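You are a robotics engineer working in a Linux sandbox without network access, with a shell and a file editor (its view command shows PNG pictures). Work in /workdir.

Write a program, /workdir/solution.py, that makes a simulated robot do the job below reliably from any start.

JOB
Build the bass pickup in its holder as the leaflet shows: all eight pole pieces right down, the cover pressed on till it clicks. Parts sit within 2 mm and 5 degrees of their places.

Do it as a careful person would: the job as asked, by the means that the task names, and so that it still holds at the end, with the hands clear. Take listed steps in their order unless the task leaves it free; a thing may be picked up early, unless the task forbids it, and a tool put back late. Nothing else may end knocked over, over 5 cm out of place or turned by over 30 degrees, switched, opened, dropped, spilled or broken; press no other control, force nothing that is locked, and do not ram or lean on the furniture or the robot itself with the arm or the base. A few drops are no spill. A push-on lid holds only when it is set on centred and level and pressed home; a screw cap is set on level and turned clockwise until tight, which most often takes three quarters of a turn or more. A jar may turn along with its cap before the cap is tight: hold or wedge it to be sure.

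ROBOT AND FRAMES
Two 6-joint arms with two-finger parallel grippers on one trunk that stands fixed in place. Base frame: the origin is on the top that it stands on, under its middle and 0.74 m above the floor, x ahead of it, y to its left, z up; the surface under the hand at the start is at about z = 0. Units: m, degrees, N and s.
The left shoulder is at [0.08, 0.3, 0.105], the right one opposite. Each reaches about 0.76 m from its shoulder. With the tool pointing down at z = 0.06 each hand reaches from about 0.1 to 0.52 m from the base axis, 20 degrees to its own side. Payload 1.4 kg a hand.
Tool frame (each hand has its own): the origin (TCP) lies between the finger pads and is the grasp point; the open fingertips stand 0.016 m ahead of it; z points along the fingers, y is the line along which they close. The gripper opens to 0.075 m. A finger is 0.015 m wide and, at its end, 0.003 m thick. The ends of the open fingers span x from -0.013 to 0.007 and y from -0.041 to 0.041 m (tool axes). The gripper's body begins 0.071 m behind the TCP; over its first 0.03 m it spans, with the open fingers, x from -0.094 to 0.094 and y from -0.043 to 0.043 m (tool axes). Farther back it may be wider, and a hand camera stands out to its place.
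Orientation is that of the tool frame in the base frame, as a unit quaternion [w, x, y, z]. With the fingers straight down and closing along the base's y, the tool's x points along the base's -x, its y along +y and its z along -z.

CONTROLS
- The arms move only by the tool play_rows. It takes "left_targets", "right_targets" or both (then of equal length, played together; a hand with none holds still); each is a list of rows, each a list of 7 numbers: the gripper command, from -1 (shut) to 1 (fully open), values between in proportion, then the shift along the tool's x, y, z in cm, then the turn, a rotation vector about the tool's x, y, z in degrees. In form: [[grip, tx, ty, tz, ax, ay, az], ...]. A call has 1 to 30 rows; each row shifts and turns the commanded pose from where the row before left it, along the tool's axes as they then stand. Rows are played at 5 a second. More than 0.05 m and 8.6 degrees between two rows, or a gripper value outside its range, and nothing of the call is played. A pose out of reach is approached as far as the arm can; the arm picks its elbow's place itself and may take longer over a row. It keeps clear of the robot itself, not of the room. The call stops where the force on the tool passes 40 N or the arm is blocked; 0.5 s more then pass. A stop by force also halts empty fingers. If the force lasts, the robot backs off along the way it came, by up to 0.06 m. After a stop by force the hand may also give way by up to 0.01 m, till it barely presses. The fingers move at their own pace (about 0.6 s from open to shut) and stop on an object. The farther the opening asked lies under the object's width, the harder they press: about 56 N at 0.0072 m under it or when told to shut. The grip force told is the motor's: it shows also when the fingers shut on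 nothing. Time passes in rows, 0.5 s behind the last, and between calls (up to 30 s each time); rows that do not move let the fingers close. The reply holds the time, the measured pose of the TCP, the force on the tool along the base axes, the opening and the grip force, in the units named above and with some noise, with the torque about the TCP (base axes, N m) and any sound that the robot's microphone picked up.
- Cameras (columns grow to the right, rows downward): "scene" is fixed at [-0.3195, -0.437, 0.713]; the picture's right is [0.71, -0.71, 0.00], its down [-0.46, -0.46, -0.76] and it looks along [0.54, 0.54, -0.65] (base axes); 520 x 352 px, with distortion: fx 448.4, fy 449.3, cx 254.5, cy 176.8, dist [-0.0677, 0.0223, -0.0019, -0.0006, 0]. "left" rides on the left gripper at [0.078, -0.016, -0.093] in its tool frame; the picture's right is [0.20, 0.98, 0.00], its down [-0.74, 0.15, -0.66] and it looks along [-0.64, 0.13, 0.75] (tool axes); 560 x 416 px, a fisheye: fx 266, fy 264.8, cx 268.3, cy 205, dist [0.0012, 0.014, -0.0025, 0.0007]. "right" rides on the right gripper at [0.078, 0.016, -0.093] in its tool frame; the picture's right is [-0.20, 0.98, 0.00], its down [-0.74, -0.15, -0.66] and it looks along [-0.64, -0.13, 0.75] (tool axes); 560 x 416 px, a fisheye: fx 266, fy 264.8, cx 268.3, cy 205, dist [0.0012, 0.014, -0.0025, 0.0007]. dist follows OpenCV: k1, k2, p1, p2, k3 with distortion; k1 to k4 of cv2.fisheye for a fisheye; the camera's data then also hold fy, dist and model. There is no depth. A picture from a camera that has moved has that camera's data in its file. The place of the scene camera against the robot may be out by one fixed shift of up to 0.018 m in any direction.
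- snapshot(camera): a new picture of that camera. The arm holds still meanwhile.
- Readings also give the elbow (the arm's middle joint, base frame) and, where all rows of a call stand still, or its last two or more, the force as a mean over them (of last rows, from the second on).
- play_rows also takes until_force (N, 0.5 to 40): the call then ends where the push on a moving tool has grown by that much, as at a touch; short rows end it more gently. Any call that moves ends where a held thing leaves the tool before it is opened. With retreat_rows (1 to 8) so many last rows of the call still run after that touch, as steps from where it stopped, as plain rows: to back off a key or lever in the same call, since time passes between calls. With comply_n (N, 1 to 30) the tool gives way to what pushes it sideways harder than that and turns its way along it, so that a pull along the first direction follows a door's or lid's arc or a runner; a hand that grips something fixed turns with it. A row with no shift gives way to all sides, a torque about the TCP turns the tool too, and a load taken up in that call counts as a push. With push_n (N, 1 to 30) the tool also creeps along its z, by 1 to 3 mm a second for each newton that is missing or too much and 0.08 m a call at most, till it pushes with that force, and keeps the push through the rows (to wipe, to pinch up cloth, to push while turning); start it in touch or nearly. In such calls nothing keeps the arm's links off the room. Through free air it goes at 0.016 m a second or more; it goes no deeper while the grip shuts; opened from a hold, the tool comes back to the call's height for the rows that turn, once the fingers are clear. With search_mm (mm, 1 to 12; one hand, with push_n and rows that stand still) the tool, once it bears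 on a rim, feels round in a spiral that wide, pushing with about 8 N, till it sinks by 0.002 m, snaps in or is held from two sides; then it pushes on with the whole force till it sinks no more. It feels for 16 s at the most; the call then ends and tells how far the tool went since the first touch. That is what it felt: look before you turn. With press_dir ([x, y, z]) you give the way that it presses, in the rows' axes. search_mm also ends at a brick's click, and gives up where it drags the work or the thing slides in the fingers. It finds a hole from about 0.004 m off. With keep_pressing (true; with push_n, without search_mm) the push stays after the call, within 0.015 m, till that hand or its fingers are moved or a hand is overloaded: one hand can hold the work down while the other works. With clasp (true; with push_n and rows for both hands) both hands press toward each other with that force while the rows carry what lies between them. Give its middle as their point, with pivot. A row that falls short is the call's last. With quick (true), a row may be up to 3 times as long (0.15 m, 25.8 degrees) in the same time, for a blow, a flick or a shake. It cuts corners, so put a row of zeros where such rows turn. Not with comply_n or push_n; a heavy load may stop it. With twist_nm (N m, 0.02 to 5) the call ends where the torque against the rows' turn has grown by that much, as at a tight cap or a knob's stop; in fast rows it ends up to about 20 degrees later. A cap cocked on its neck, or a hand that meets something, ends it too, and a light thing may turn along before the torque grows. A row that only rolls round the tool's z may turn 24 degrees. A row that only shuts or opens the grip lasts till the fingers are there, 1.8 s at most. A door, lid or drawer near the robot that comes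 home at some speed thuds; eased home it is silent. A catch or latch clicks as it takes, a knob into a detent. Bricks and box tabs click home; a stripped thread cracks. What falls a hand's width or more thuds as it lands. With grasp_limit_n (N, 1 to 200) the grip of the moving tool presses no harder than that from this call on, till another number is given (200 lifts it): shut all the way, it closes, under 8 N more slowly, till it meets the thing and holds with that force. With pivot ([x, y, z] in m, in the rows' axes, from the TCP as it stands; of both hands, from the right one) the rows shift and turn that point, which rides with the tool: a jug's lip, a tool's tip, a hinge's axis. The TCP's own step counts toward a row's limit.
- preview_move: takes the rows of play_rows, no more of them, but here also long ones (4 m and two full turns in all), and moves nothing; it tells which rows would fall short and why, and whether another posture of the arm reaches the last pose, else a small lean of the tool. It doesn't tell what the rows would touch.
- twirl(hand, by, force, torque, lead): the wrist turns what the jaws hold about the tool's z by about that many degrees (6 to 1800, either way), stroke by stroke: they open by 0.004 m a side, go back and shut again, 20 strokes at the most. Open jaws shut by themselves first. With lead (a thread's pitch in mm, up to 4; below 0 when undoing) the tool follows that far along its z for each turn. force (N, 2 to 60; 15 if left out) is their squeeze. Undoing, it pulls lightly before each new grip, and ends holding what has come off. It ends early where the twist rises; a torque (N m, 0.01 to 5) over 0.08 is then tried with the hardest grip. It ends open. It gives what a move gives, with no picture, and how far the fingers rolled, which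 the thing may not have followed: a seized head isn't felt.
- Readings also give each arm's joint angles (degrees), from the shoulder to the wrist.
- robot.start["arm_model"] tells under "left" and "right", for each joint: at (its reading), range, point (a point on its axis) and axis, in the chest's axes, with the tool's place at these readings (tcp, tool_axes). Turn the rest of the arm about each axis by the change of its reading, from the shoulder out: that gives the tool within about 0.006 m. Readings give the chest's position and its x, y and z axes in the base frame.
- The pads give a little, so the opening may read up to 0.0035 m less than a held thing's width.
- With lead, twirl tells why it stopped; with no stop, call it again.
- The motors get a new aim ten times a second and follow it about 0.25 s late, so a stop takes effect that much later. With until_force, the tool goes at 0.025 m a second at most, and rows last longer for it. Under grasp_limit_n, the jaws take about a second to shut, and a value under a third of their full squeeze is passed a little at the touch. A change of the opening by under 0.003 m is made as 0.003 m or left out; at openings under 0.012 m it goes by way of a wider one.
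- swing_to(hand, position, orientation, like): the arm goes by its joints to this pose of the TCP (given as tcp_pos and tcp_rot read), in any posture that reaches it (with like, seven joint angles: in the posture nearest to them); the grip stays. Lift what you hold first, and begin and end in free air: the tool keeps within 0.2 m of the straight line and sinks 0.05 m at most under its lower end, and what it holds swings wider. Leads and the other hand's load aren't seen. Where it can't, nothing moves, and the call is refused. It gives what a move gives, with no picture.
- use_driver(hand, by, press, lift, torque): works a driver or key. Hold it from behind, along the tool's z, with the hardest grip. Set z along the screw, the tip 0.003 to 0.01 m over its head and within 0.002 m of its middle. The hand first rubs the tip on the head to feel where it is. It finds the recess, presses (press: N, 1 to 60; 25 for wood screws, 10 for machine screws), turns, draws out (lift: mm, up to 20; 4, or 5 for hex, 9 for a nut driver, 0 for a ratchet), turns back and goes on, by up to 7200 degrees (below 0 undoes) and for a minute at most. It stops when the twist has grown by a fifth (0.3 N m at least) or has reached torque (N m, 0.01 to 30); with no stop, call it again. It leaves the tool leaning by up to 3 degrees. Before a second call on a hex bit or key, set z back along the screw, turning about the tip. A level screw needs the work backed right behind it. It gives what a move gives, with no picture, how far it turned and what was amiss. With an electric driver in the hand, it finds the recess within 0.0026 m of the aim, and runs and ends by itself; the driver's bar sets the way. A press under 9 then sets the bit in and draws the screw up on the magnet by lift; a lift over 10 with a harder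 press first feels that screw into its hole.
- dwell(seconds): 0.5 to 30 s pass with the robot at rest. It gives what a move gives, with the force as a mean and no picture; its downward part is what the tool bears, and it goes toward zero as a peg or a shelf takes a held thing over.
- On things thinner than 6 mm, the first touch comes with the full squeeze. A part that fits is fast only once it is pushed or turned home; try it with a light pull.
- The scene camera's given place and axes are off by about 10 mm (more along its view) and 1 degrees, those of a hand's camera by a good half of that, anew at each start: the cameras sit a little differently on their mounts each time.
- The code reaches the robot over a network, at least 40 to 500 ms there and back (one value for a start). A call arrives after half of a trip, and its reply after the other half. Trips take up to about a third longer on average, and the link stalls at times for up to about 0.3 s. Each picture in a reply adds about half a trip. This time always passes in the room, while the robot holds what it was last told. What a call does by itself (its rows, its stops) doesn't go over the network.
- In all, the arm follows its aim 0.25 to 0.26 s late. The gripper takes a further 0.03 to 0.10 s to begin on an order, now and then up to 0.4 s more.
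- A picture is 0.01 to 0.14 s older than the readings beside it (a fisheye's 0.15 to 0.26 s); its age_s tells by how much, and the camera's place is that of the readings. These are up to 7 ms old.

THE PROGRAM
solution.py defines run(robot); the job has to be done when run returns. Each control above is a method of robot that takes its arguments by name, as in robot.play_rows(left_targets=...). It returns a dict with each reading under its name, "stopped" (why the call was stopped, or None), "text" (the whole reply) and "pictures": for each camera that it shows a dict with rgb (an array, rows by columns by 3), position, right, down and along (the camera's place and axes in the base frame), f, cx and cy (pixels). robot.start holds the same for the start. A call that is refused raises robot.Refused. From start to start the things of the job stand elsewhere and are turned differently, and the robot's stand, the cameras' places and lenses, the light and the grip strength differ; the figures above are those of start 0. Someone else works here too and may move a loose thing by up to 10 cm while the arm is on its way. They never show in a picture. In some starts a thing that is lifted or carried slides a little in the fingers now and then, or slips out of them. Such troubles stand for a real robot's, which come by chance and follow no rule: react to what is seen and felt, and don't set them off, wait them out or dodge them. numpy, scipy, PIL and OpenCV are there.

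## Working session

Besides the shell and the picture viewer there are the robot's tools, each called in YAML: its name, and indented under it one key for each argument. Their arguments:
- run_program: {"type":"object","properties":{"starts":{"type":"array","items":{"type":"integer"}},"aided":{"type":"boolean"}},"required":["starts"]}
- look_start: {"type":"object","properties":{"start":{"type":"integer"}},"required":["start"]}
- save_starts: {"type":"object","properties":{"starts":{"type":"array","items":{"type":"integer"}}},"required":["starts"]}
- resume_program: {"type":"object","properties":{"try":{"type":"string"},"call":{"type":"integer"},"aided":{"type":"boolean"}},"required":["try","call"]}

Start 0 reads:
time_s: 0.0
left_tcp_pos: [0.3994, 0.2921, 0.1105]
left_tcp_rot: [0.002, -0.004, 1.0, -0.011]
left_contact_force: [0.7, -0.1, -0.4]
left_moment: [-0.03, -0.02, -0.02]
left_gripper_width: 0.075
left_grasp_force: 0.0
left_joint angles: [0.6, 24.7, 0.0, 77.7, 77.3, 88.7, 1.1]
left_elbow: [0.1898, 0.299, 0.345]
right_tcp_pos: [0.3991, -0.2927, 0.1216]
right_tcp_rot: [-0.006, 0.003, 1.0, 0.009]
right_contact_force: [-0.3, 0.5, -0.9]
right_moment: [0.03, 0.01, -0.01]
right_gripper_width: 0.075
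right_grasp_force: 0.1
right_joint angles: [0.6, 25.6, 0.0, 74.0, 81.0, 89.0, 0.9]
right_elbow: [0.1939, -0.2989, 0.3429]
chest position: [-0.0, -0.0001, 0.1052]
chest axes: [[1.0, 0.0, 0.0], [0.0, 1.0, 0.0], [0.0, 0.0, 1.0]]
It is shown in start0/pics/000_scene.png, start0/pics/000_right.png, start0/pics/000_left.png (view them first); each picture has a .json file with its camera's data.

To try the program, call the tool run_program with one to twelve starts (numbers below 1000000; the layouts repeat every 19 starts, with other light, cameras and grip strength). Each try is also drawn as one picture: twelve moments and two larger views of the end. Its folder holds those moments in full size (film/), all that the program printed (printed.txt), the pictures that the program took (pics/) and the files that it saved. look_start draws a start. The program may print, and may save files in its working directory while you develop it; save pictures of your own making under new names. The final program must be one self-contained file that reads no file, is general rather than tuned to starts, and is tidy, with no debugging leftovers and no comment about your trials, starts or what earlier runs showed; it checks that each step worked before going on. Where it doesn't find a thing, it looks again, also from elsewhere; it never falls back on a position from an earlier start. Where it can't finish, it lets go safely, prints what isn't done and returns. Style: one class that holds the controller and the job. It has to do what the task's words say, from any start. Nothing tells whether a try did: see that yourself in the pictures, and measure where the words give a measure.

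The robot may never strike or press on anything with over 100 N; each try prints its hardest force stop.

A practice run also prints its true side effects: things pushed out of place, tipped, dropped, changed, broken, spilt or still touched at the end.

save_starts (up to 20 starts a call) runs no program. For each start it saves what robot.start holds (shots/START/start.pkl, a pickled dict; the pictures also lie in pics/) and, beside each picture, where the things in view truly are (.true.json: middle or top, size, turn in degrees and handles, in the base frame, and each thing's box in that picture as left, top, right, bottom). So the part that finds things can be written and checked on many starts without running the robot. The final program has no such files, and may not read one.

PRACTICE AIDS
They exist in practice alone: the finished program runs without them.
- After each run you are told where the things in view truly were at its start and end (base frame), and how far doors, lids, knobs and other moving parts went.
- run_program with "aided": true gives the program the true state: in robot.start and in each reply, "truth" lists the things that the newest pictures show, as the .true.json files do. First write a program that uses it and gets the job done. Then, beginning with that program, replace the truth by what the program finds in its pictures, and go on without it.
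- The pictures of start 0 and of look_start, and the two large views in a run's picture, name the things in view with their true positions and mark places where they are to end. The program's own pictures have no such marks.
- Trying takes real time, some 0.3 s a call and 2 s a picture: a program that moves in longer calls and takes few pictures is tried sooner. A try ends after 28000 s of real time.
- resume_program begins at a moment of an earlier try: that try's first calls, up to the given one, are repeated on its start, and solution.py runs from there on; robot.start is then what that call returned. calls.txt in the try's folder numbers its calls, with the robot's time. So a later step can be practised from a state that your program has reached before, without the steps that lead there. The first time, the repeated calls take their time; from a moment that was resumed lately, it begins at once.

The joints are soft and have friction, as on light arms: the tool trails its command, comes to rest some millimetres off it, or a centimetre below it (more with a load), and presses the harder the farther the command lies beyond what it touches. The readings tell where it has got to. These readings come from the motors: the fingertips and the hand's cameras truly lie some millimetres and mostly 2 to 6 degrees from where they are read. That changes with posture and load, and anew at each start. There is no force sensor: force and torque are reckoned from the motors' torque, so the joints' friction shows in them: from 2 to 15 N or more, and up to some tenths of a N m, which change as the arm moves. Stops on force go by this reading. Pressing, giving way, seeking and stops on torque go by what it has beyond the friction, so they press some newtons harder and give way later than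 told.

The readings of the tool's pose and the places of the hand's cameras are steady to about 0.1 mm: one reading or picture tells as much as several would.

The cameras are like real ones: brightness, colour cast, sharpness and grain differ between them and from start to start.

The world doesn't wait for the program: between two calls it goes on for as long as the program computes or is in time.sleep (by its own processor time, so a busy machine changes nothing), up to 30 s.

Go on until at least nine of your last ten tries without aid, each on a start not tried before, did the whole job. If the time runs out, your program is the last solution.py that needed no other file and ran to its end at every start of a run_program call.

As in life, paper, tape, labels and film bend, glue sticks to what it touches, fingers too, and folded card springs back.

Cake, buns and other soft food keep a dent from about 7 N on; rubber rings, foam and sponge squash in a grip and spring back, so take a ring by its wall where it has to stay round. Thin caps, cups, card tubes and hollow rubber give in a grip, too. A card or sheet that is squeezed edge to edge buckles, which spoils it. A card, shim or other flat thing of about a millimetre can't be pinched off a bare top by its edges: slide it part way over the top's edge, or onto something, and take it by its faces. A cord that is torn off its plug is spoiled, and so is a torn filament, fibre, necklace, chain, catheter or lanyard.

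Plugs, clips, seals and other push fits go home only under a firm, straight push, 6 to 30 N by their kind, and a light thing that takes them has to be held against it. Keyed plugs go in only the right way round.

```bash
cd /workdir; ls -laR . | head -50; cat start0/pics/*.json
```

```text
.:
total 16
drwxr-xr-x  4 agent agent 4096 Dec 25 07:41 .
drwxr-xr-x 22 root  root  4096 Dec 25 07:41 ..
drwxr-xr-x  2 agent agent 4096 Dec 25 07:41 pics
drwxr-xr-x  3 agent agent 4096 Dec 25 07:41 start0

./pics:
total 8
drwxr-xr-x 2 agent agent 4096 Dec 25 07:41 .
drwxr-xr-x 4 agent agent 4096 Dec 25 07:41 ..

./start0:
total 12
drwxr-xr-x 3 agent agent 4096 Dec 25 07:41 .
drwxr-xr-x 4 agent agent 4096 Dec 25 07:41 ..
drwxr-xr-x 2 agent agent 4096 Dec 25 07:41 pics

./start0/pics:
total 972
drwxr-xr-x 2 agent agent   4096 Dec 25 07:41 .
drwxr-xr-x 3 agent agent   4096 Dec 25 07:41 ..
-rw-r--r-- 1 agent agent    274 Jan  1  1970 000_left.json
-rw-r--r-- 1 agent agent 302041 Jan  1  1970 000_left.png
-rw-r--r-- 1 agent agent    273 Jan  1  1970 000_right.json
-rw-r--r-- 1 agent agent 350069 Jan  1  1970 000_right.png
-rw-r--r-- 1 agent agent    276 Jan  1  1970 000_scene.json
-rw-r--r-- 1 agent agent 317322 Jan  1  1970 000_scene.png
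{"position": [0.3214, 0.2779, 0.2037], "right": [-0.2116, 0.9771, -0.0228], "down": [0.7333, 0.1741, 0.6572], "along": [0.6462, 0.1224, -0.7534], "f": 266.0, "cx": 268.3, "cy": 205.0, "fy": 264.8, "dist": [0.0012, 0.014, -0.0025, 0.0007], "model": "fisheye", "age_s": 0.244}{"position": [0.3224, -0.2785, 0.2159], "right": [0.2073, 0.9781, 0.015], "down": [0.7442, -0.1675, 0.6465], "along": [0.635, -0.1229, -0.7627], "f": 266.0, "cx": 268.3, "cy": 205.0, "fy": 264.8, "dist": [0.0012, 0.014, -0.0025, 0.0007], "model": "fisheye", "age_s": 0.182}{"position": [-0.3195, -0.437, 0.713], "right": [0.709, -0.7052, 0.0], "down": [-0.456, -0.4585, -0.7627], "along": [0.5379, 0.5408, -0.6467], "f": 448.4, "cx": 254.5, "cy": 176.8, "fy": 449.3, "dist": [-0.0677, 0.0223, -0.0019, -0.0006, 0], "model": "radial", "age_s": 0.124}
```

View /workdir/start0/pics/000_scene.png

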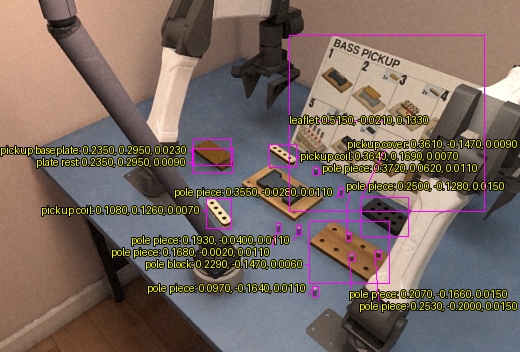

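View /workdir/start0/pics/000_right.png

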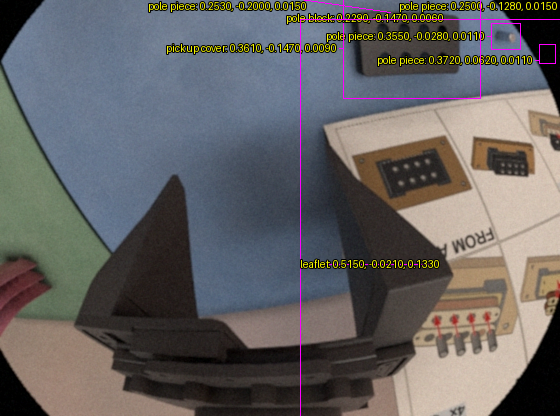

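View /workdir/start0/pics/000_left.png

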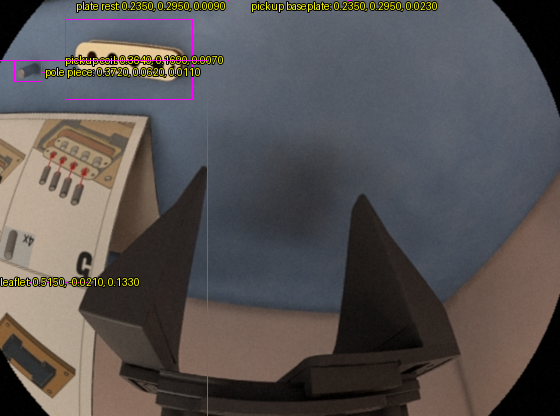

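save_starts:
  starts: [0,1,2,3,4,5,6,7,8,9,10,11,12,13,14,15,16,17,18]

```text
shots/0: start.pkl, pics/000_scene.true.json, pics/000_right.true.json, pics/000_left.true.json
shots/1: start.pkl, pics/000_scene.true.json, pics/000_right.true.json, pics/000_left.true.json
shots/2: start.pkl, pics/000_scene.true.json, pics/000_right.true.json, pics/000_left.true.json
shots/3: start.pkl, pics/000_scene.true.json, pics/000_right.true.json, pics/000_left.true.json
shots/4: start.pkl, pics/000_scene.true.json, pics/000_right.true.json, pics/000_left.true.json
shots/5: start.pkl, pics/000_scene.true.json, pics/000_right.true.json, pics/000_left.true.json
shots/6: start.pkl, pics/000_scene.true.json, pics/000_right.true.json, pics/000_left.true.json
shots/7: start.pkl, pics/000_scene.true.json, pics/000_right.true.json, pics/000_left.true.json
shots/8: start.pkl, pics/000_scene.true.json, pics/000_right.true.json, pics/000_left.true.json
shots/9: start.pkl, pics/000_scene.true.json, pics/000_right.true.json, pics/000_left.true.json
shots/10: start.pkl, pics/000_scene.true.json, pics/000_right.true.json, pics/000_left.true.json
shots/11: start.pkl, pics/000_scene.true.json, pics/000_right.true.json, pics/000_left.true.json
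shots/12: start.pkl, pics/000_scene.true.json, pics/000_right.true.json, pics/000_left.true.json
shots/13: start.pkl, pics/000_scene.true.json, pics/000_right.true.json, pics/000_left.true.json
shots/14: start.pkl, pics/000_scene.true.json, pics/000_right.true.json, pics/000_left.true.json
shots/15: start.pkl, pics/000_scene.true.json, pics/000_right.true.json, pics/000_left.true.json
shots/16: start.pkl, pics/000_scene.true.json, pics/000_right.true.json, pics/000_left.true.json
shots/17: start.pkl, pics/000_scene.true.json, pics/000_right.true.json, pics/000_left.true.json
shots/18: start.pkl, pics/000_scene.true.json, pics/000_right.true.json, pics/000_left.true.json
```

```bash
cd /workdir; ls -R shots | head -40; nproc; free -g; python3 -c "import cv2, scipy, numpy, sys; print(cv2.__version__, scipy.__version__, numpy.__version__, sys.version)"; pip list 2>/dev/null
```

```text
shots:
0
1
10
11
12
13
14
15
16
17
18
2
3
4
5
6
7
8
9

shots/0:
pics
start.pkl

shots/0/pics:
000_left.json
000_left.png
000_left.true.json
000_right.json
000_right.png
000_right.true.json
000_scene.json
000_scene.png
000_scene.true.json

shots/1:
pics
start.pkl

2
               total        used        free      shared  buff/cache   available
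Mem:               3           0           3           0           0           3
Swap:              0           0           0
4.12.0 1.16.1 2.3.5 3.13.15 (main, Aug  5 2026, 12:25:43) [GCC 15.3.0]
```

```bash
cd /workdir; cat shots/0/pics/000_scene.true.json; echo; python3 -c "
import pickle
d=pickle.load(open('shots/0/start.pkl','rb'))
for k,v in d.items():
    if k=='pictures':
        for c,p in v.items(): print(c,{a:(b if a!='rgb' else b.shape) for a,b in p.items()})
    else: print(k,repr(v))
"; which gcc g++ cc
```

```text
{"time_s": 0.0, "things": [{"name": "pickup baseplate", "centre": [0.235, 0.295, 0.023], "size": [0.098, 0.054, 0.01], "yaw": -91.0, "tilt": 0, "foot_top_z": [0.018, 0.028], "box": [193, 139, 231, 165]}, {"name": "pickup coil", "centre": [0.364, 0.169, 0.007], "size": [0.09, 0.022, 0.014], "yaw": 85.0, "tilt": 0, "foot_top_z": [0.0, 0.014], "box": [269, 144, 296, 167]}, {"name": "pickup coil", "centre": [0.108, 0.126, 0.007], "size": [0.09, 0.022, 0.014], "yaw": -102.0, "tilt": 0, "foot_top_z": [0.0, 0.014], "box": [206, 198, 231, 228]}, {"name": "pole piece", "centre": [0.193, -0.04, 0.011], "size": [0.01, 0.01, 0.021], "yaw": 88.0, "tilt": 0, "foot_top_z": [0.0, 0.021], "box": [296, 225, 301, 235]}, {"name": "pole piece", "centre": [0.168, -0.002, 0.011], "size": [0.01, 0.01, 0.021], "yaw": -46.0, "tilt": 0, "foot_top_z": [0.0, 0.021], "box": [276, 223, 280, 232]}, {"name": "pole piece", "centre": [0.207, -0.166, 0.015], "size": [0.01, 0.01, 0.021], "yaw": -88.0, "tilt": 0, "foot_top_z": [0.004, 0.025], "box": [349, 253, 354, 261]}, {"name": "pole piece", "centre": [0.097, -0.164, 0.011], "size": [0.01, 0.01, 0.021], "yaw": 66.0, "tilt": 0, "foot_top_z": [0.0, 0.021], "box": [312, 286, 318, 296]}, {"name": "pole piece", "centre": [0.372, 0.062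, 0.011], "size": [0.01, 0.01, 0.021], "yaw": 72.0, "tilt": 0, "foot_top_z": [0.0, 0.021], "box": [313, 167, 318, 175]}, {"name": "pole piece", "centre": [0.25, -0.128, 0.015], "size": [0.01, 0.01, 0.021], "yaw": -88.0, "tilt": 0, "foot_top_z": [0.004, 0.025], "box": [346, 232, 351, 240]}, {"name": "pole piece", "centre": [0.355, -0.028, 0.011], "size": [0.01, 0.01, 0.021], "yaw": 70.0, "tilt": 0, "foot_top_z": [0.0, 0.021], "box": [339, 187, 343, 196]}, {"name": "pole piece", "centre": [0.253, -0.2, 0.015], "size": [0.01, 0.01, 0.021], "yaw": -88.0, "tilt": 0, "foot_top_z": [0.004, 0.025], "box": [375, 250, 381, 258]}, {"name": "pickup cover", "centre": [0.361, -0.147, 0.009], "size": [0.097, 0.053, 0.018], "yaw": -93.0, "tilt": 0, "foot_top_z": [0.0, 0.018], "box": [361, 197, 408, 236]}, {"name": "plate rest", "centre": [0.235, 0.295, 0.009], "size": [0.12, 0.04, 0.018], "yaw": -91.0, "tilt": 0, "foot_top_z": [0.0, 0.018], "box": [192, 148, 233, 172]}, {"name": "pole block", "centre": [0.229, -0.147, 0.006], "size": [0.145, 0.08, 0.011], "yaw": -88.0, "tilt": 0, "foot_top_z": [0.0, 0.011], "box": [309, 221, 389, 283]}, {"name": "leaflet", "centre": [0.515, -0.021, 0.133], "size": [0.42, 0.193, 0.265], "yaw": -88.0, "tilt": 0, "foot_top_z": [0.0, 0.265], "box": [289, 35, 484, 211]}]}
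stopped None
text 'time_s: 0.0\nleft_tcp_pos: [0.3994, 0.2921, 0.1105]\nleft_tcp_rot: [0.002, -0.004, 1.0, -0.011]\nleft_contact_force: [0.7, -0.1, -0.4]\nleft_moment: [-0.03, -0.02, -0.02]\nleft_gripper_width: 0.075\nleft_grasp_force: 0.0\nleft_joint angles: [0.6, 24.7, 0.0, 77.7, 77.3, 88.7, 1.1]\nleft_elbow: [0.1898, 0.299, 0.345]\nright_tcp_pos: [0.3991, -0.2927, 0.1216]\nright_tcp_rot: [-0.006, 0.003, 1.0, 0.009]\nright_contact_force: [-0.3, 0.5, -0.9]\nright_moment: [0.03, 0.01, -0.01]\nright_gripper_width: 0.075\nright_grasp_force: 0.1\nright_joint angles: [0.6, 25.6, 0.0, 74.0, 81.0, 89.0, 0.9]\nright_elbow: [0.1939, -0.2989, 0.3429]\nchest position: [-0.0, -0.0001, 0.1052]\nchest axes: [[1.0, 0.0, 0.0], [0.0, 1.0, 0.0], [0.0, 0.0, 1.0]]'
time_s 0.0
left_tcp_pos [0.3994, 0.2921, 0.1105]
left_tcp_rot [0.002, -0.004, 1.0, -0.011]
left_contact_force [0.7, -0.1, -0.4]
left_moment [-0.03, -0.02, -0.02]
left_gripper_width 0.075
left_grasp_force 0.0
left_joint angles [0.6, 24.7, 0.0, 77.7, 77.3, 88.7, 1.1]
left_elbow [0.1898, 0.299, 0.345]
right_tcp_pos [0.3991, -0.2927, 0.1216]
right_tcp_rot [-0.006, 0.003, 1.0, 0.009]
right_contact_force [-0.3, 0.5, -0.9]
right_moment [0.03, 0.01, -0.01]
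right_gripper_width 0.075
right_grasp_force 0.1
right_joint angles [0.6, 25.6, 0.0, 74.0, 81.0, 89.0, 0.9]
right_elbow [0.1939, -0.2989, 0.3429]
chest position [-0.0, -0.0001, 0.1052]
chest axes [[1.0, 0.0, 0.0], [0.0, 1.0, 0.0], [0.0, 0.0, 1.0]]
scene {'position': array([-0.3195, -0.437 ,  0.713 ]), 'right': array([ 0.709 , -0.7052,  0.    ]), 'down': array([-0.456 , -0.4585, -0.7627]), 'along': array([ 0.5379,  0.5408, -0.6467]), 'f': 448.4, 'cx': 254.5, 'cy': 176.8, 'fy': 449.3, 'dist': array([-0.0677,  0.0223, -0.0019, -0.0006,  0.    ]), 'model': 'radial', 'age_s': 0.124, 'rgb': (352, 520, 3)}
right {'position': array([ 0.3224, -0.2785,  0.2159]), 'right': array([0.2073, 0.9781, 0.015 ]), 'down': array([ 0.7442, -0.1675,  0.6465]), 'along': array([ 0.635 , -0.1229, -0.7627]), 'f': 266.0, 'cx': 268.3, 'cy': 205.0, 'fy': 264.8, 'dist': array([ 0.0012,  0.014 , -0.0025,  0.0007]), 'model': 'fisheye', 'age_s': 0.182, 'rgb': (416, 560, 3)}
left {'position': array([0.3214, 0.2779, 0.2037]), 'right': array([-0.2116,  0.9771, -0.0228]), 'down': array([0.7333, 0.1741, 0.6572]), 'along': array([ 0.6462,  0.1224, -0.7534]), 'f': 266.0, 'cx': 268.3, 'cy': 205.0, 'fy': 264.8, 'dist': array([ 0.0012,  0.014 , -0.0025,  0.0007]), 'model': 'fisheye', 'age_s': 0.244, 'rgb': (416, 560, 3)}
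arm_model {'left': {'at': [0.56, 24.7, 0.0, 77.69, 77.35, 88.73, 1.08], 'range': [[-148.0, 173.0], [-88.0, 118.0], [0.0, 0.0], [2.0, 175.0], [-88.0, 88.0], [2.0, 178.0], [-118.0, 118.0]], 'point': [[0.06, 0.3, -0.0409], [0.08, 0.2998, 0.0], [0.08, 0.2998, 0.0], [0.1903, 0.2987, 0.2399], [0.4425, 0.2962, 0.2459], [0.4823, 0.2958, 0.1721], [0.443, 0.2955, 0.1366]], 'axis': [[0.0, 0.0, -1.0], [0.0098, 1.0, 0.0], [0.0, 0.0, 0.0], [0.0098, 1.0, 0.0], [0.0098, 1.0, 0.0], [0.9999, -0.0098, 0.0047], [-0.0044, 0.0222, 0.9997]], 'slides': [False, False, False, False, False, False, False], 'tcp': [0.3996, 0.2922, 0.0055], 'tool_axes': [[-1.0, -0.009, -0.0042], [-0.0089, 0.9997, -0.0222], [0.0044, -0.0222, -0.9997]]}, 'right': {'at': [0.61, 25.61, 0.0, 73.98, 81.04, 89.0, 0.87], 'range': [[-148.0, 173.0], [-88.0, 118.0], [0.0, 0.0], [2.0, 175.0], [-88.0, 88.0], [2.0, 178.0], [-118.0, 118.0]], 'point': [[0.06, -0.3, -0.0409], [0.08, -0.2998, 0.0], [0.08, -0.2998, 0.0], [0.1941, -0.2985, 0.2381], [0.4457, -0.2958, 0.2564], [0.4843, -0.2955, 0.182], [0.4444, -0.2953, 0.1471]], 'axis': [[0.0, 0.0, 1.0], [-0.0107, 0.9999, 0.0], [0.0, 0.0, 0.0], [-0.0107, 0.9999, 0.0], [-0.0107, 0.9999, 0.0], [-0.9999, -0.0107, 0.0111], [-0.0113, 0.0174, -0.9998]], 'slides': [False, False, False, False, False, False, False], 'tcp': [0.399, -0.2928, 0.0167], 'tool_axes': [[-0.9999, 0.0045, 0.0114], [0.0047, 0.9998, 0.0173], [-0.0113, 0.0174, -0.9998]]}}which: no gcc in (/usr/local/sbin:/usr/local/bin:/usr/sbin:/usr/bin:/sbin:/bin)
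which: no g++ in (/usr/local/sbin:/usr/local/bin:/usr/sbin:/usr/bin:/sbin:/bin)
which: no cc in (/usr/local/sbin:/usr/local/bin:/usr/sbin:/usr/bin:/sbin:/bin)
```

```bash
cd /workdir; mkdir -p tmp; python3 -c "
import cv2,numpy as np
ims=[cv2.imread(f'shots/{i}/pics/000_scene.png') for i in range(19)]
print([i.shape for i in ims])
cv2.imwrite('tmp/s0.png',cv2.resize(ims[0],None,fx=3,fy=3,interpolation=cv2.INTER_CUBIC))
for k in range(0,18,9):
    cv2.imwrite(f'tmp/m{k}.png',np.vstack([np.hstack(ims[k+3*r:k+3*r+3]) for r in range(3)]))
"
```

```text
[(352, 520, 3), (352, 520, 3), (352, 520, 3), (352, 520, 3), (352, 520, 3), (352, 520, 3), (352, 520, 3), (352, 520, 3), (352, 520, 3), (352, 520, 3), (352, 520, 3), (352, 520, 3), (352, 520, 3), (352, 520, 3), (352, 520, 3), (352, 520, 3), (352, 520, 3), (352, 520, 3), (352, 520, 3)]
```

View /workdir/tmp/s0.png

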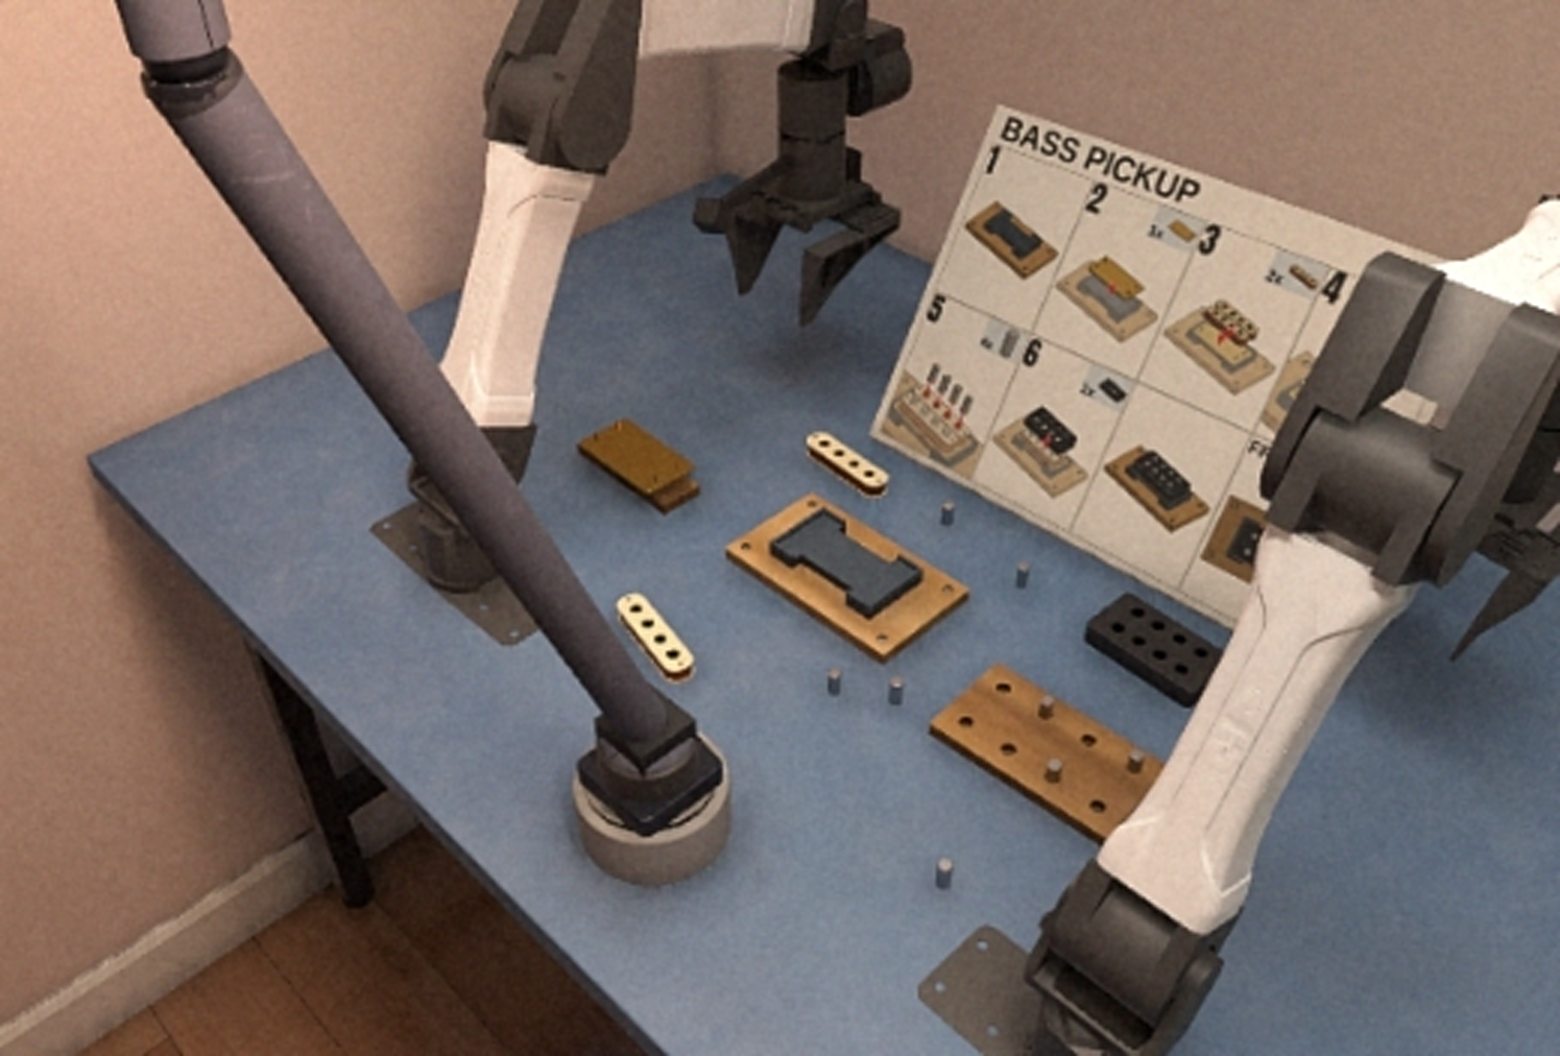

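View /workdir/tmp/m0.png

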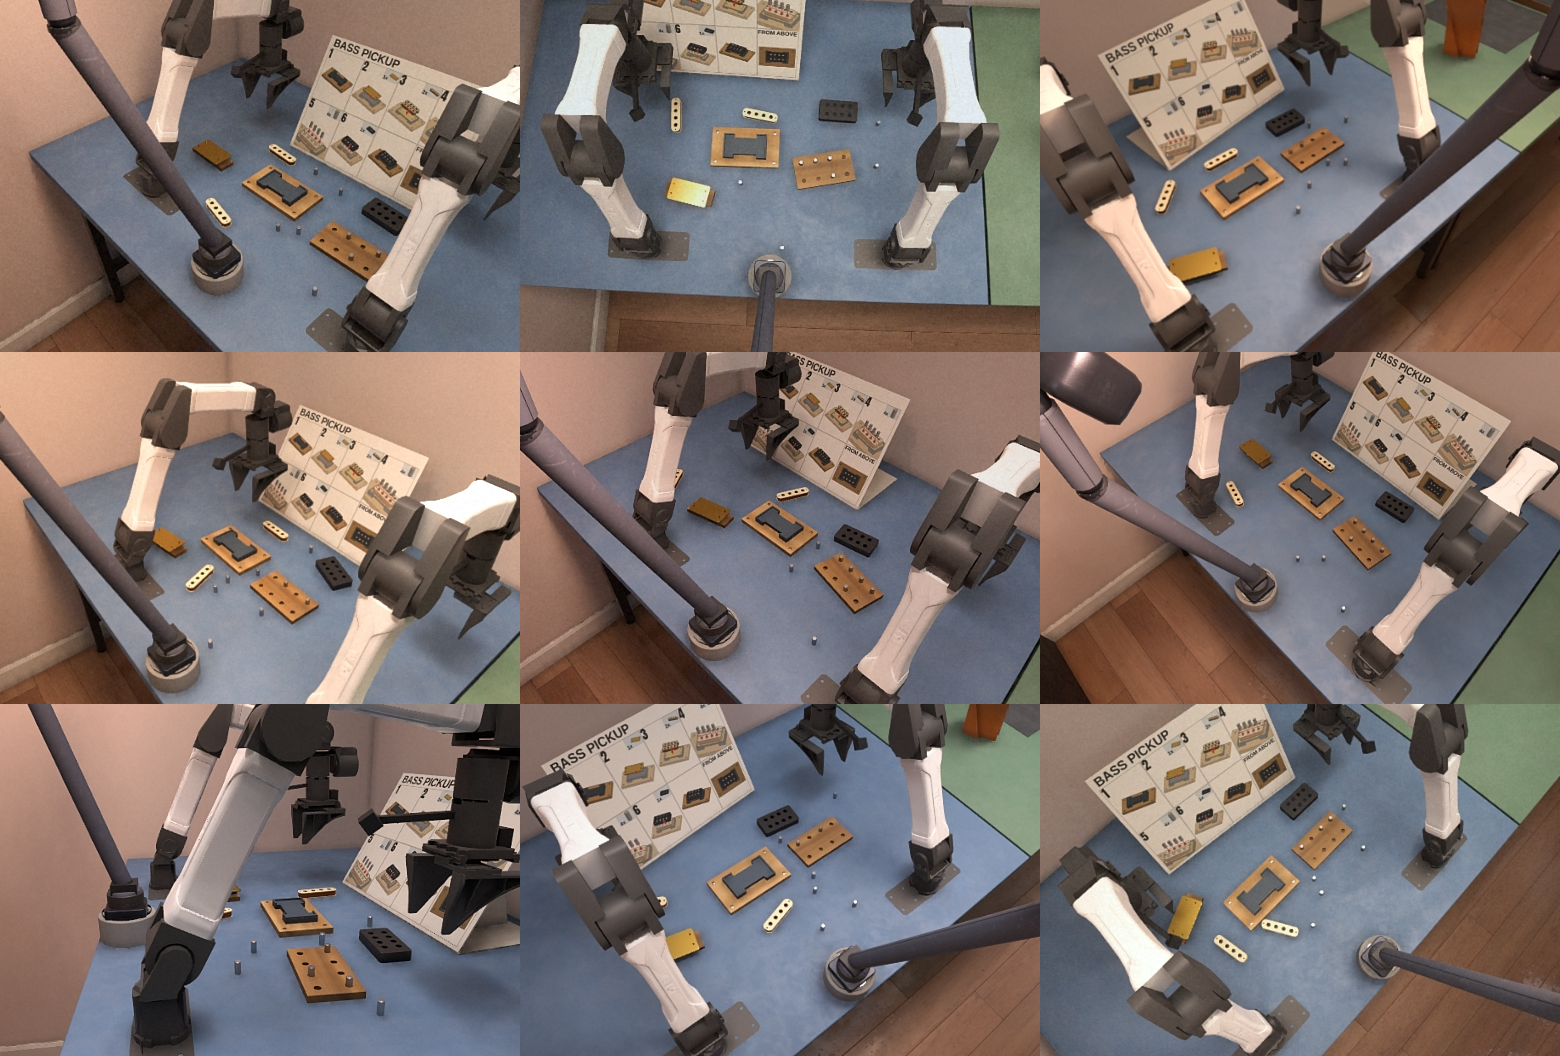

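View /workdir/tmp/m9.png

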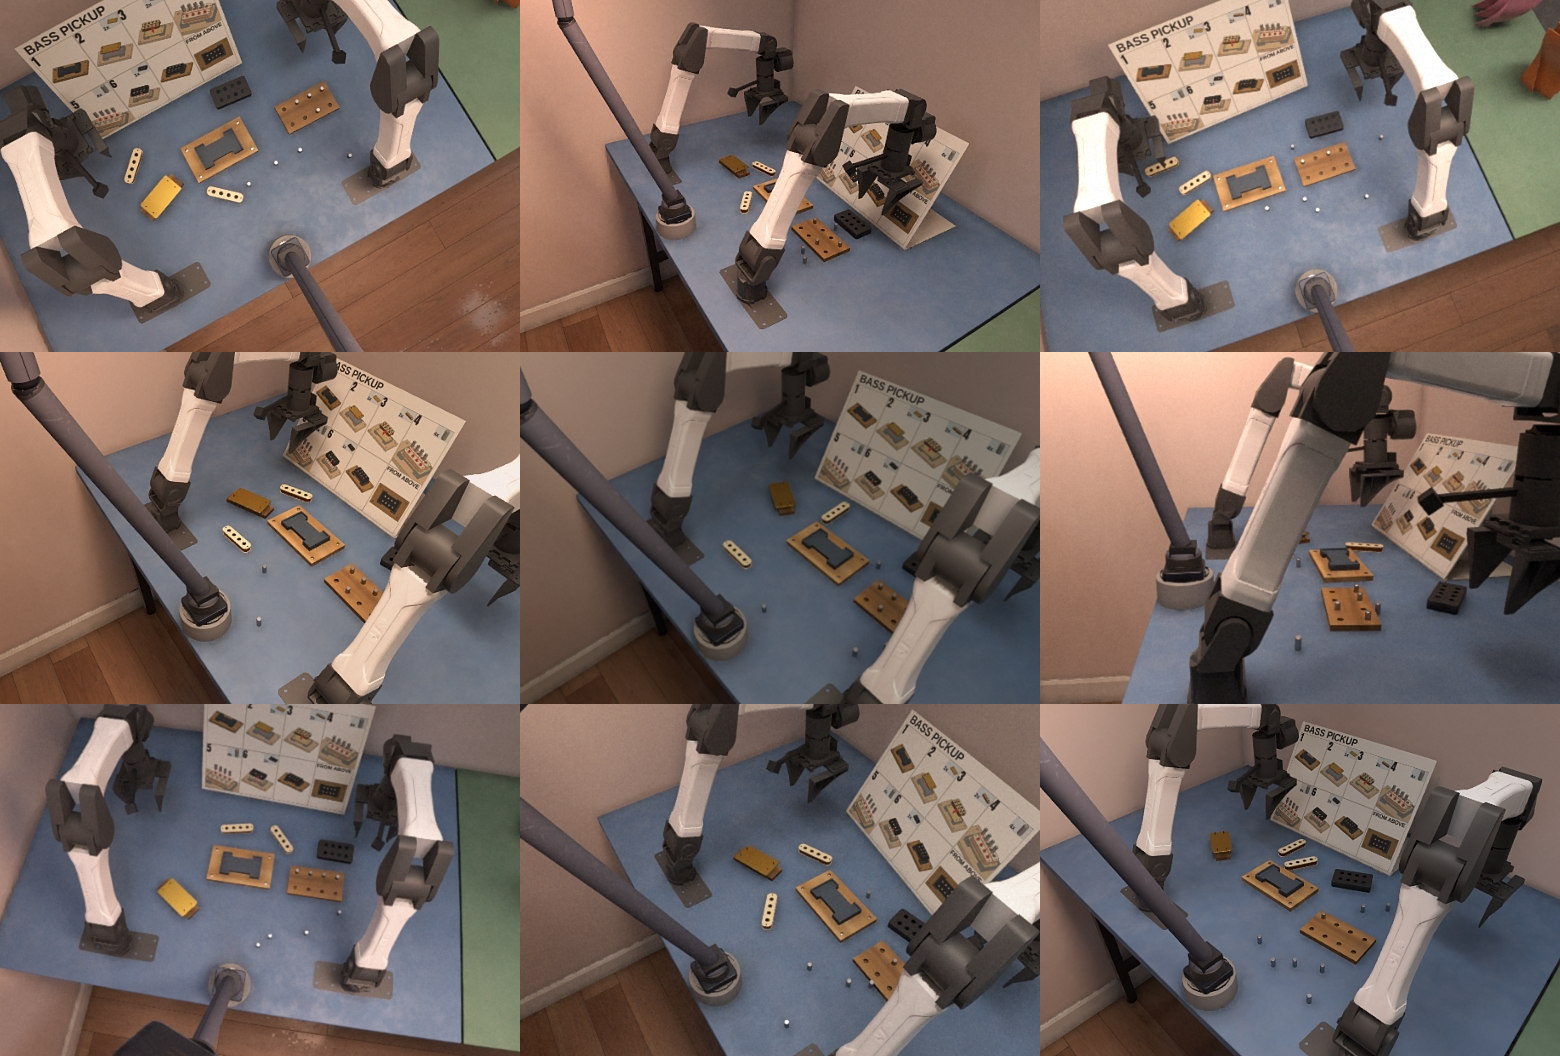

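look_start:
  start: 1

```text
time_s: 0.0
left_tcp_pos: [0.4003, 0.2921, 0.1145]
left_tcp_rot: [0.002, -0.002, 1.0, -0.009]
left_contact_force: [0.1, -1.1, -0.7]
left_moment: [-0.01, 0.01, 0.0]
left_gripper_width: 0.075
left_grasp_force: 0.0
left_joint angles: [0.7, 24.9, 0.0, 76.5, 78.4, 89.0, 1.0]
left_elbow: [0.1909, 0.2979, 0.3439]
right_tcp_pos: [0.3991, -0.2929, 0.1222]
right_tcp_rot: [-0.006, 0.004, 1.0, 0.009]
right_contact_force: [-1.0, 0.2, -1.2]
right_moment: [-0.01, 0.01, 0.0]
right_gripper_width: 0.075
right_grasp_force: 0.0
right_joint angles: [0.6, 25.7, 0.0, 73.7, 81.3, 89.0, 1.1]
right_elbow: [0.195, -0.299, 0.3433]
chest position: [-0.0, -0.0001, 0.1051]
chest axes: [[1.0, 0.0, 0.0], [0.0, 1.0, 0.0], [0.0, 0.0, 1.0]]
pictures: runs/002_start1/pics/000_scene.png, runs/002_start1/pics/000_right.png, runs/002_start1/pics/000_left.png
```

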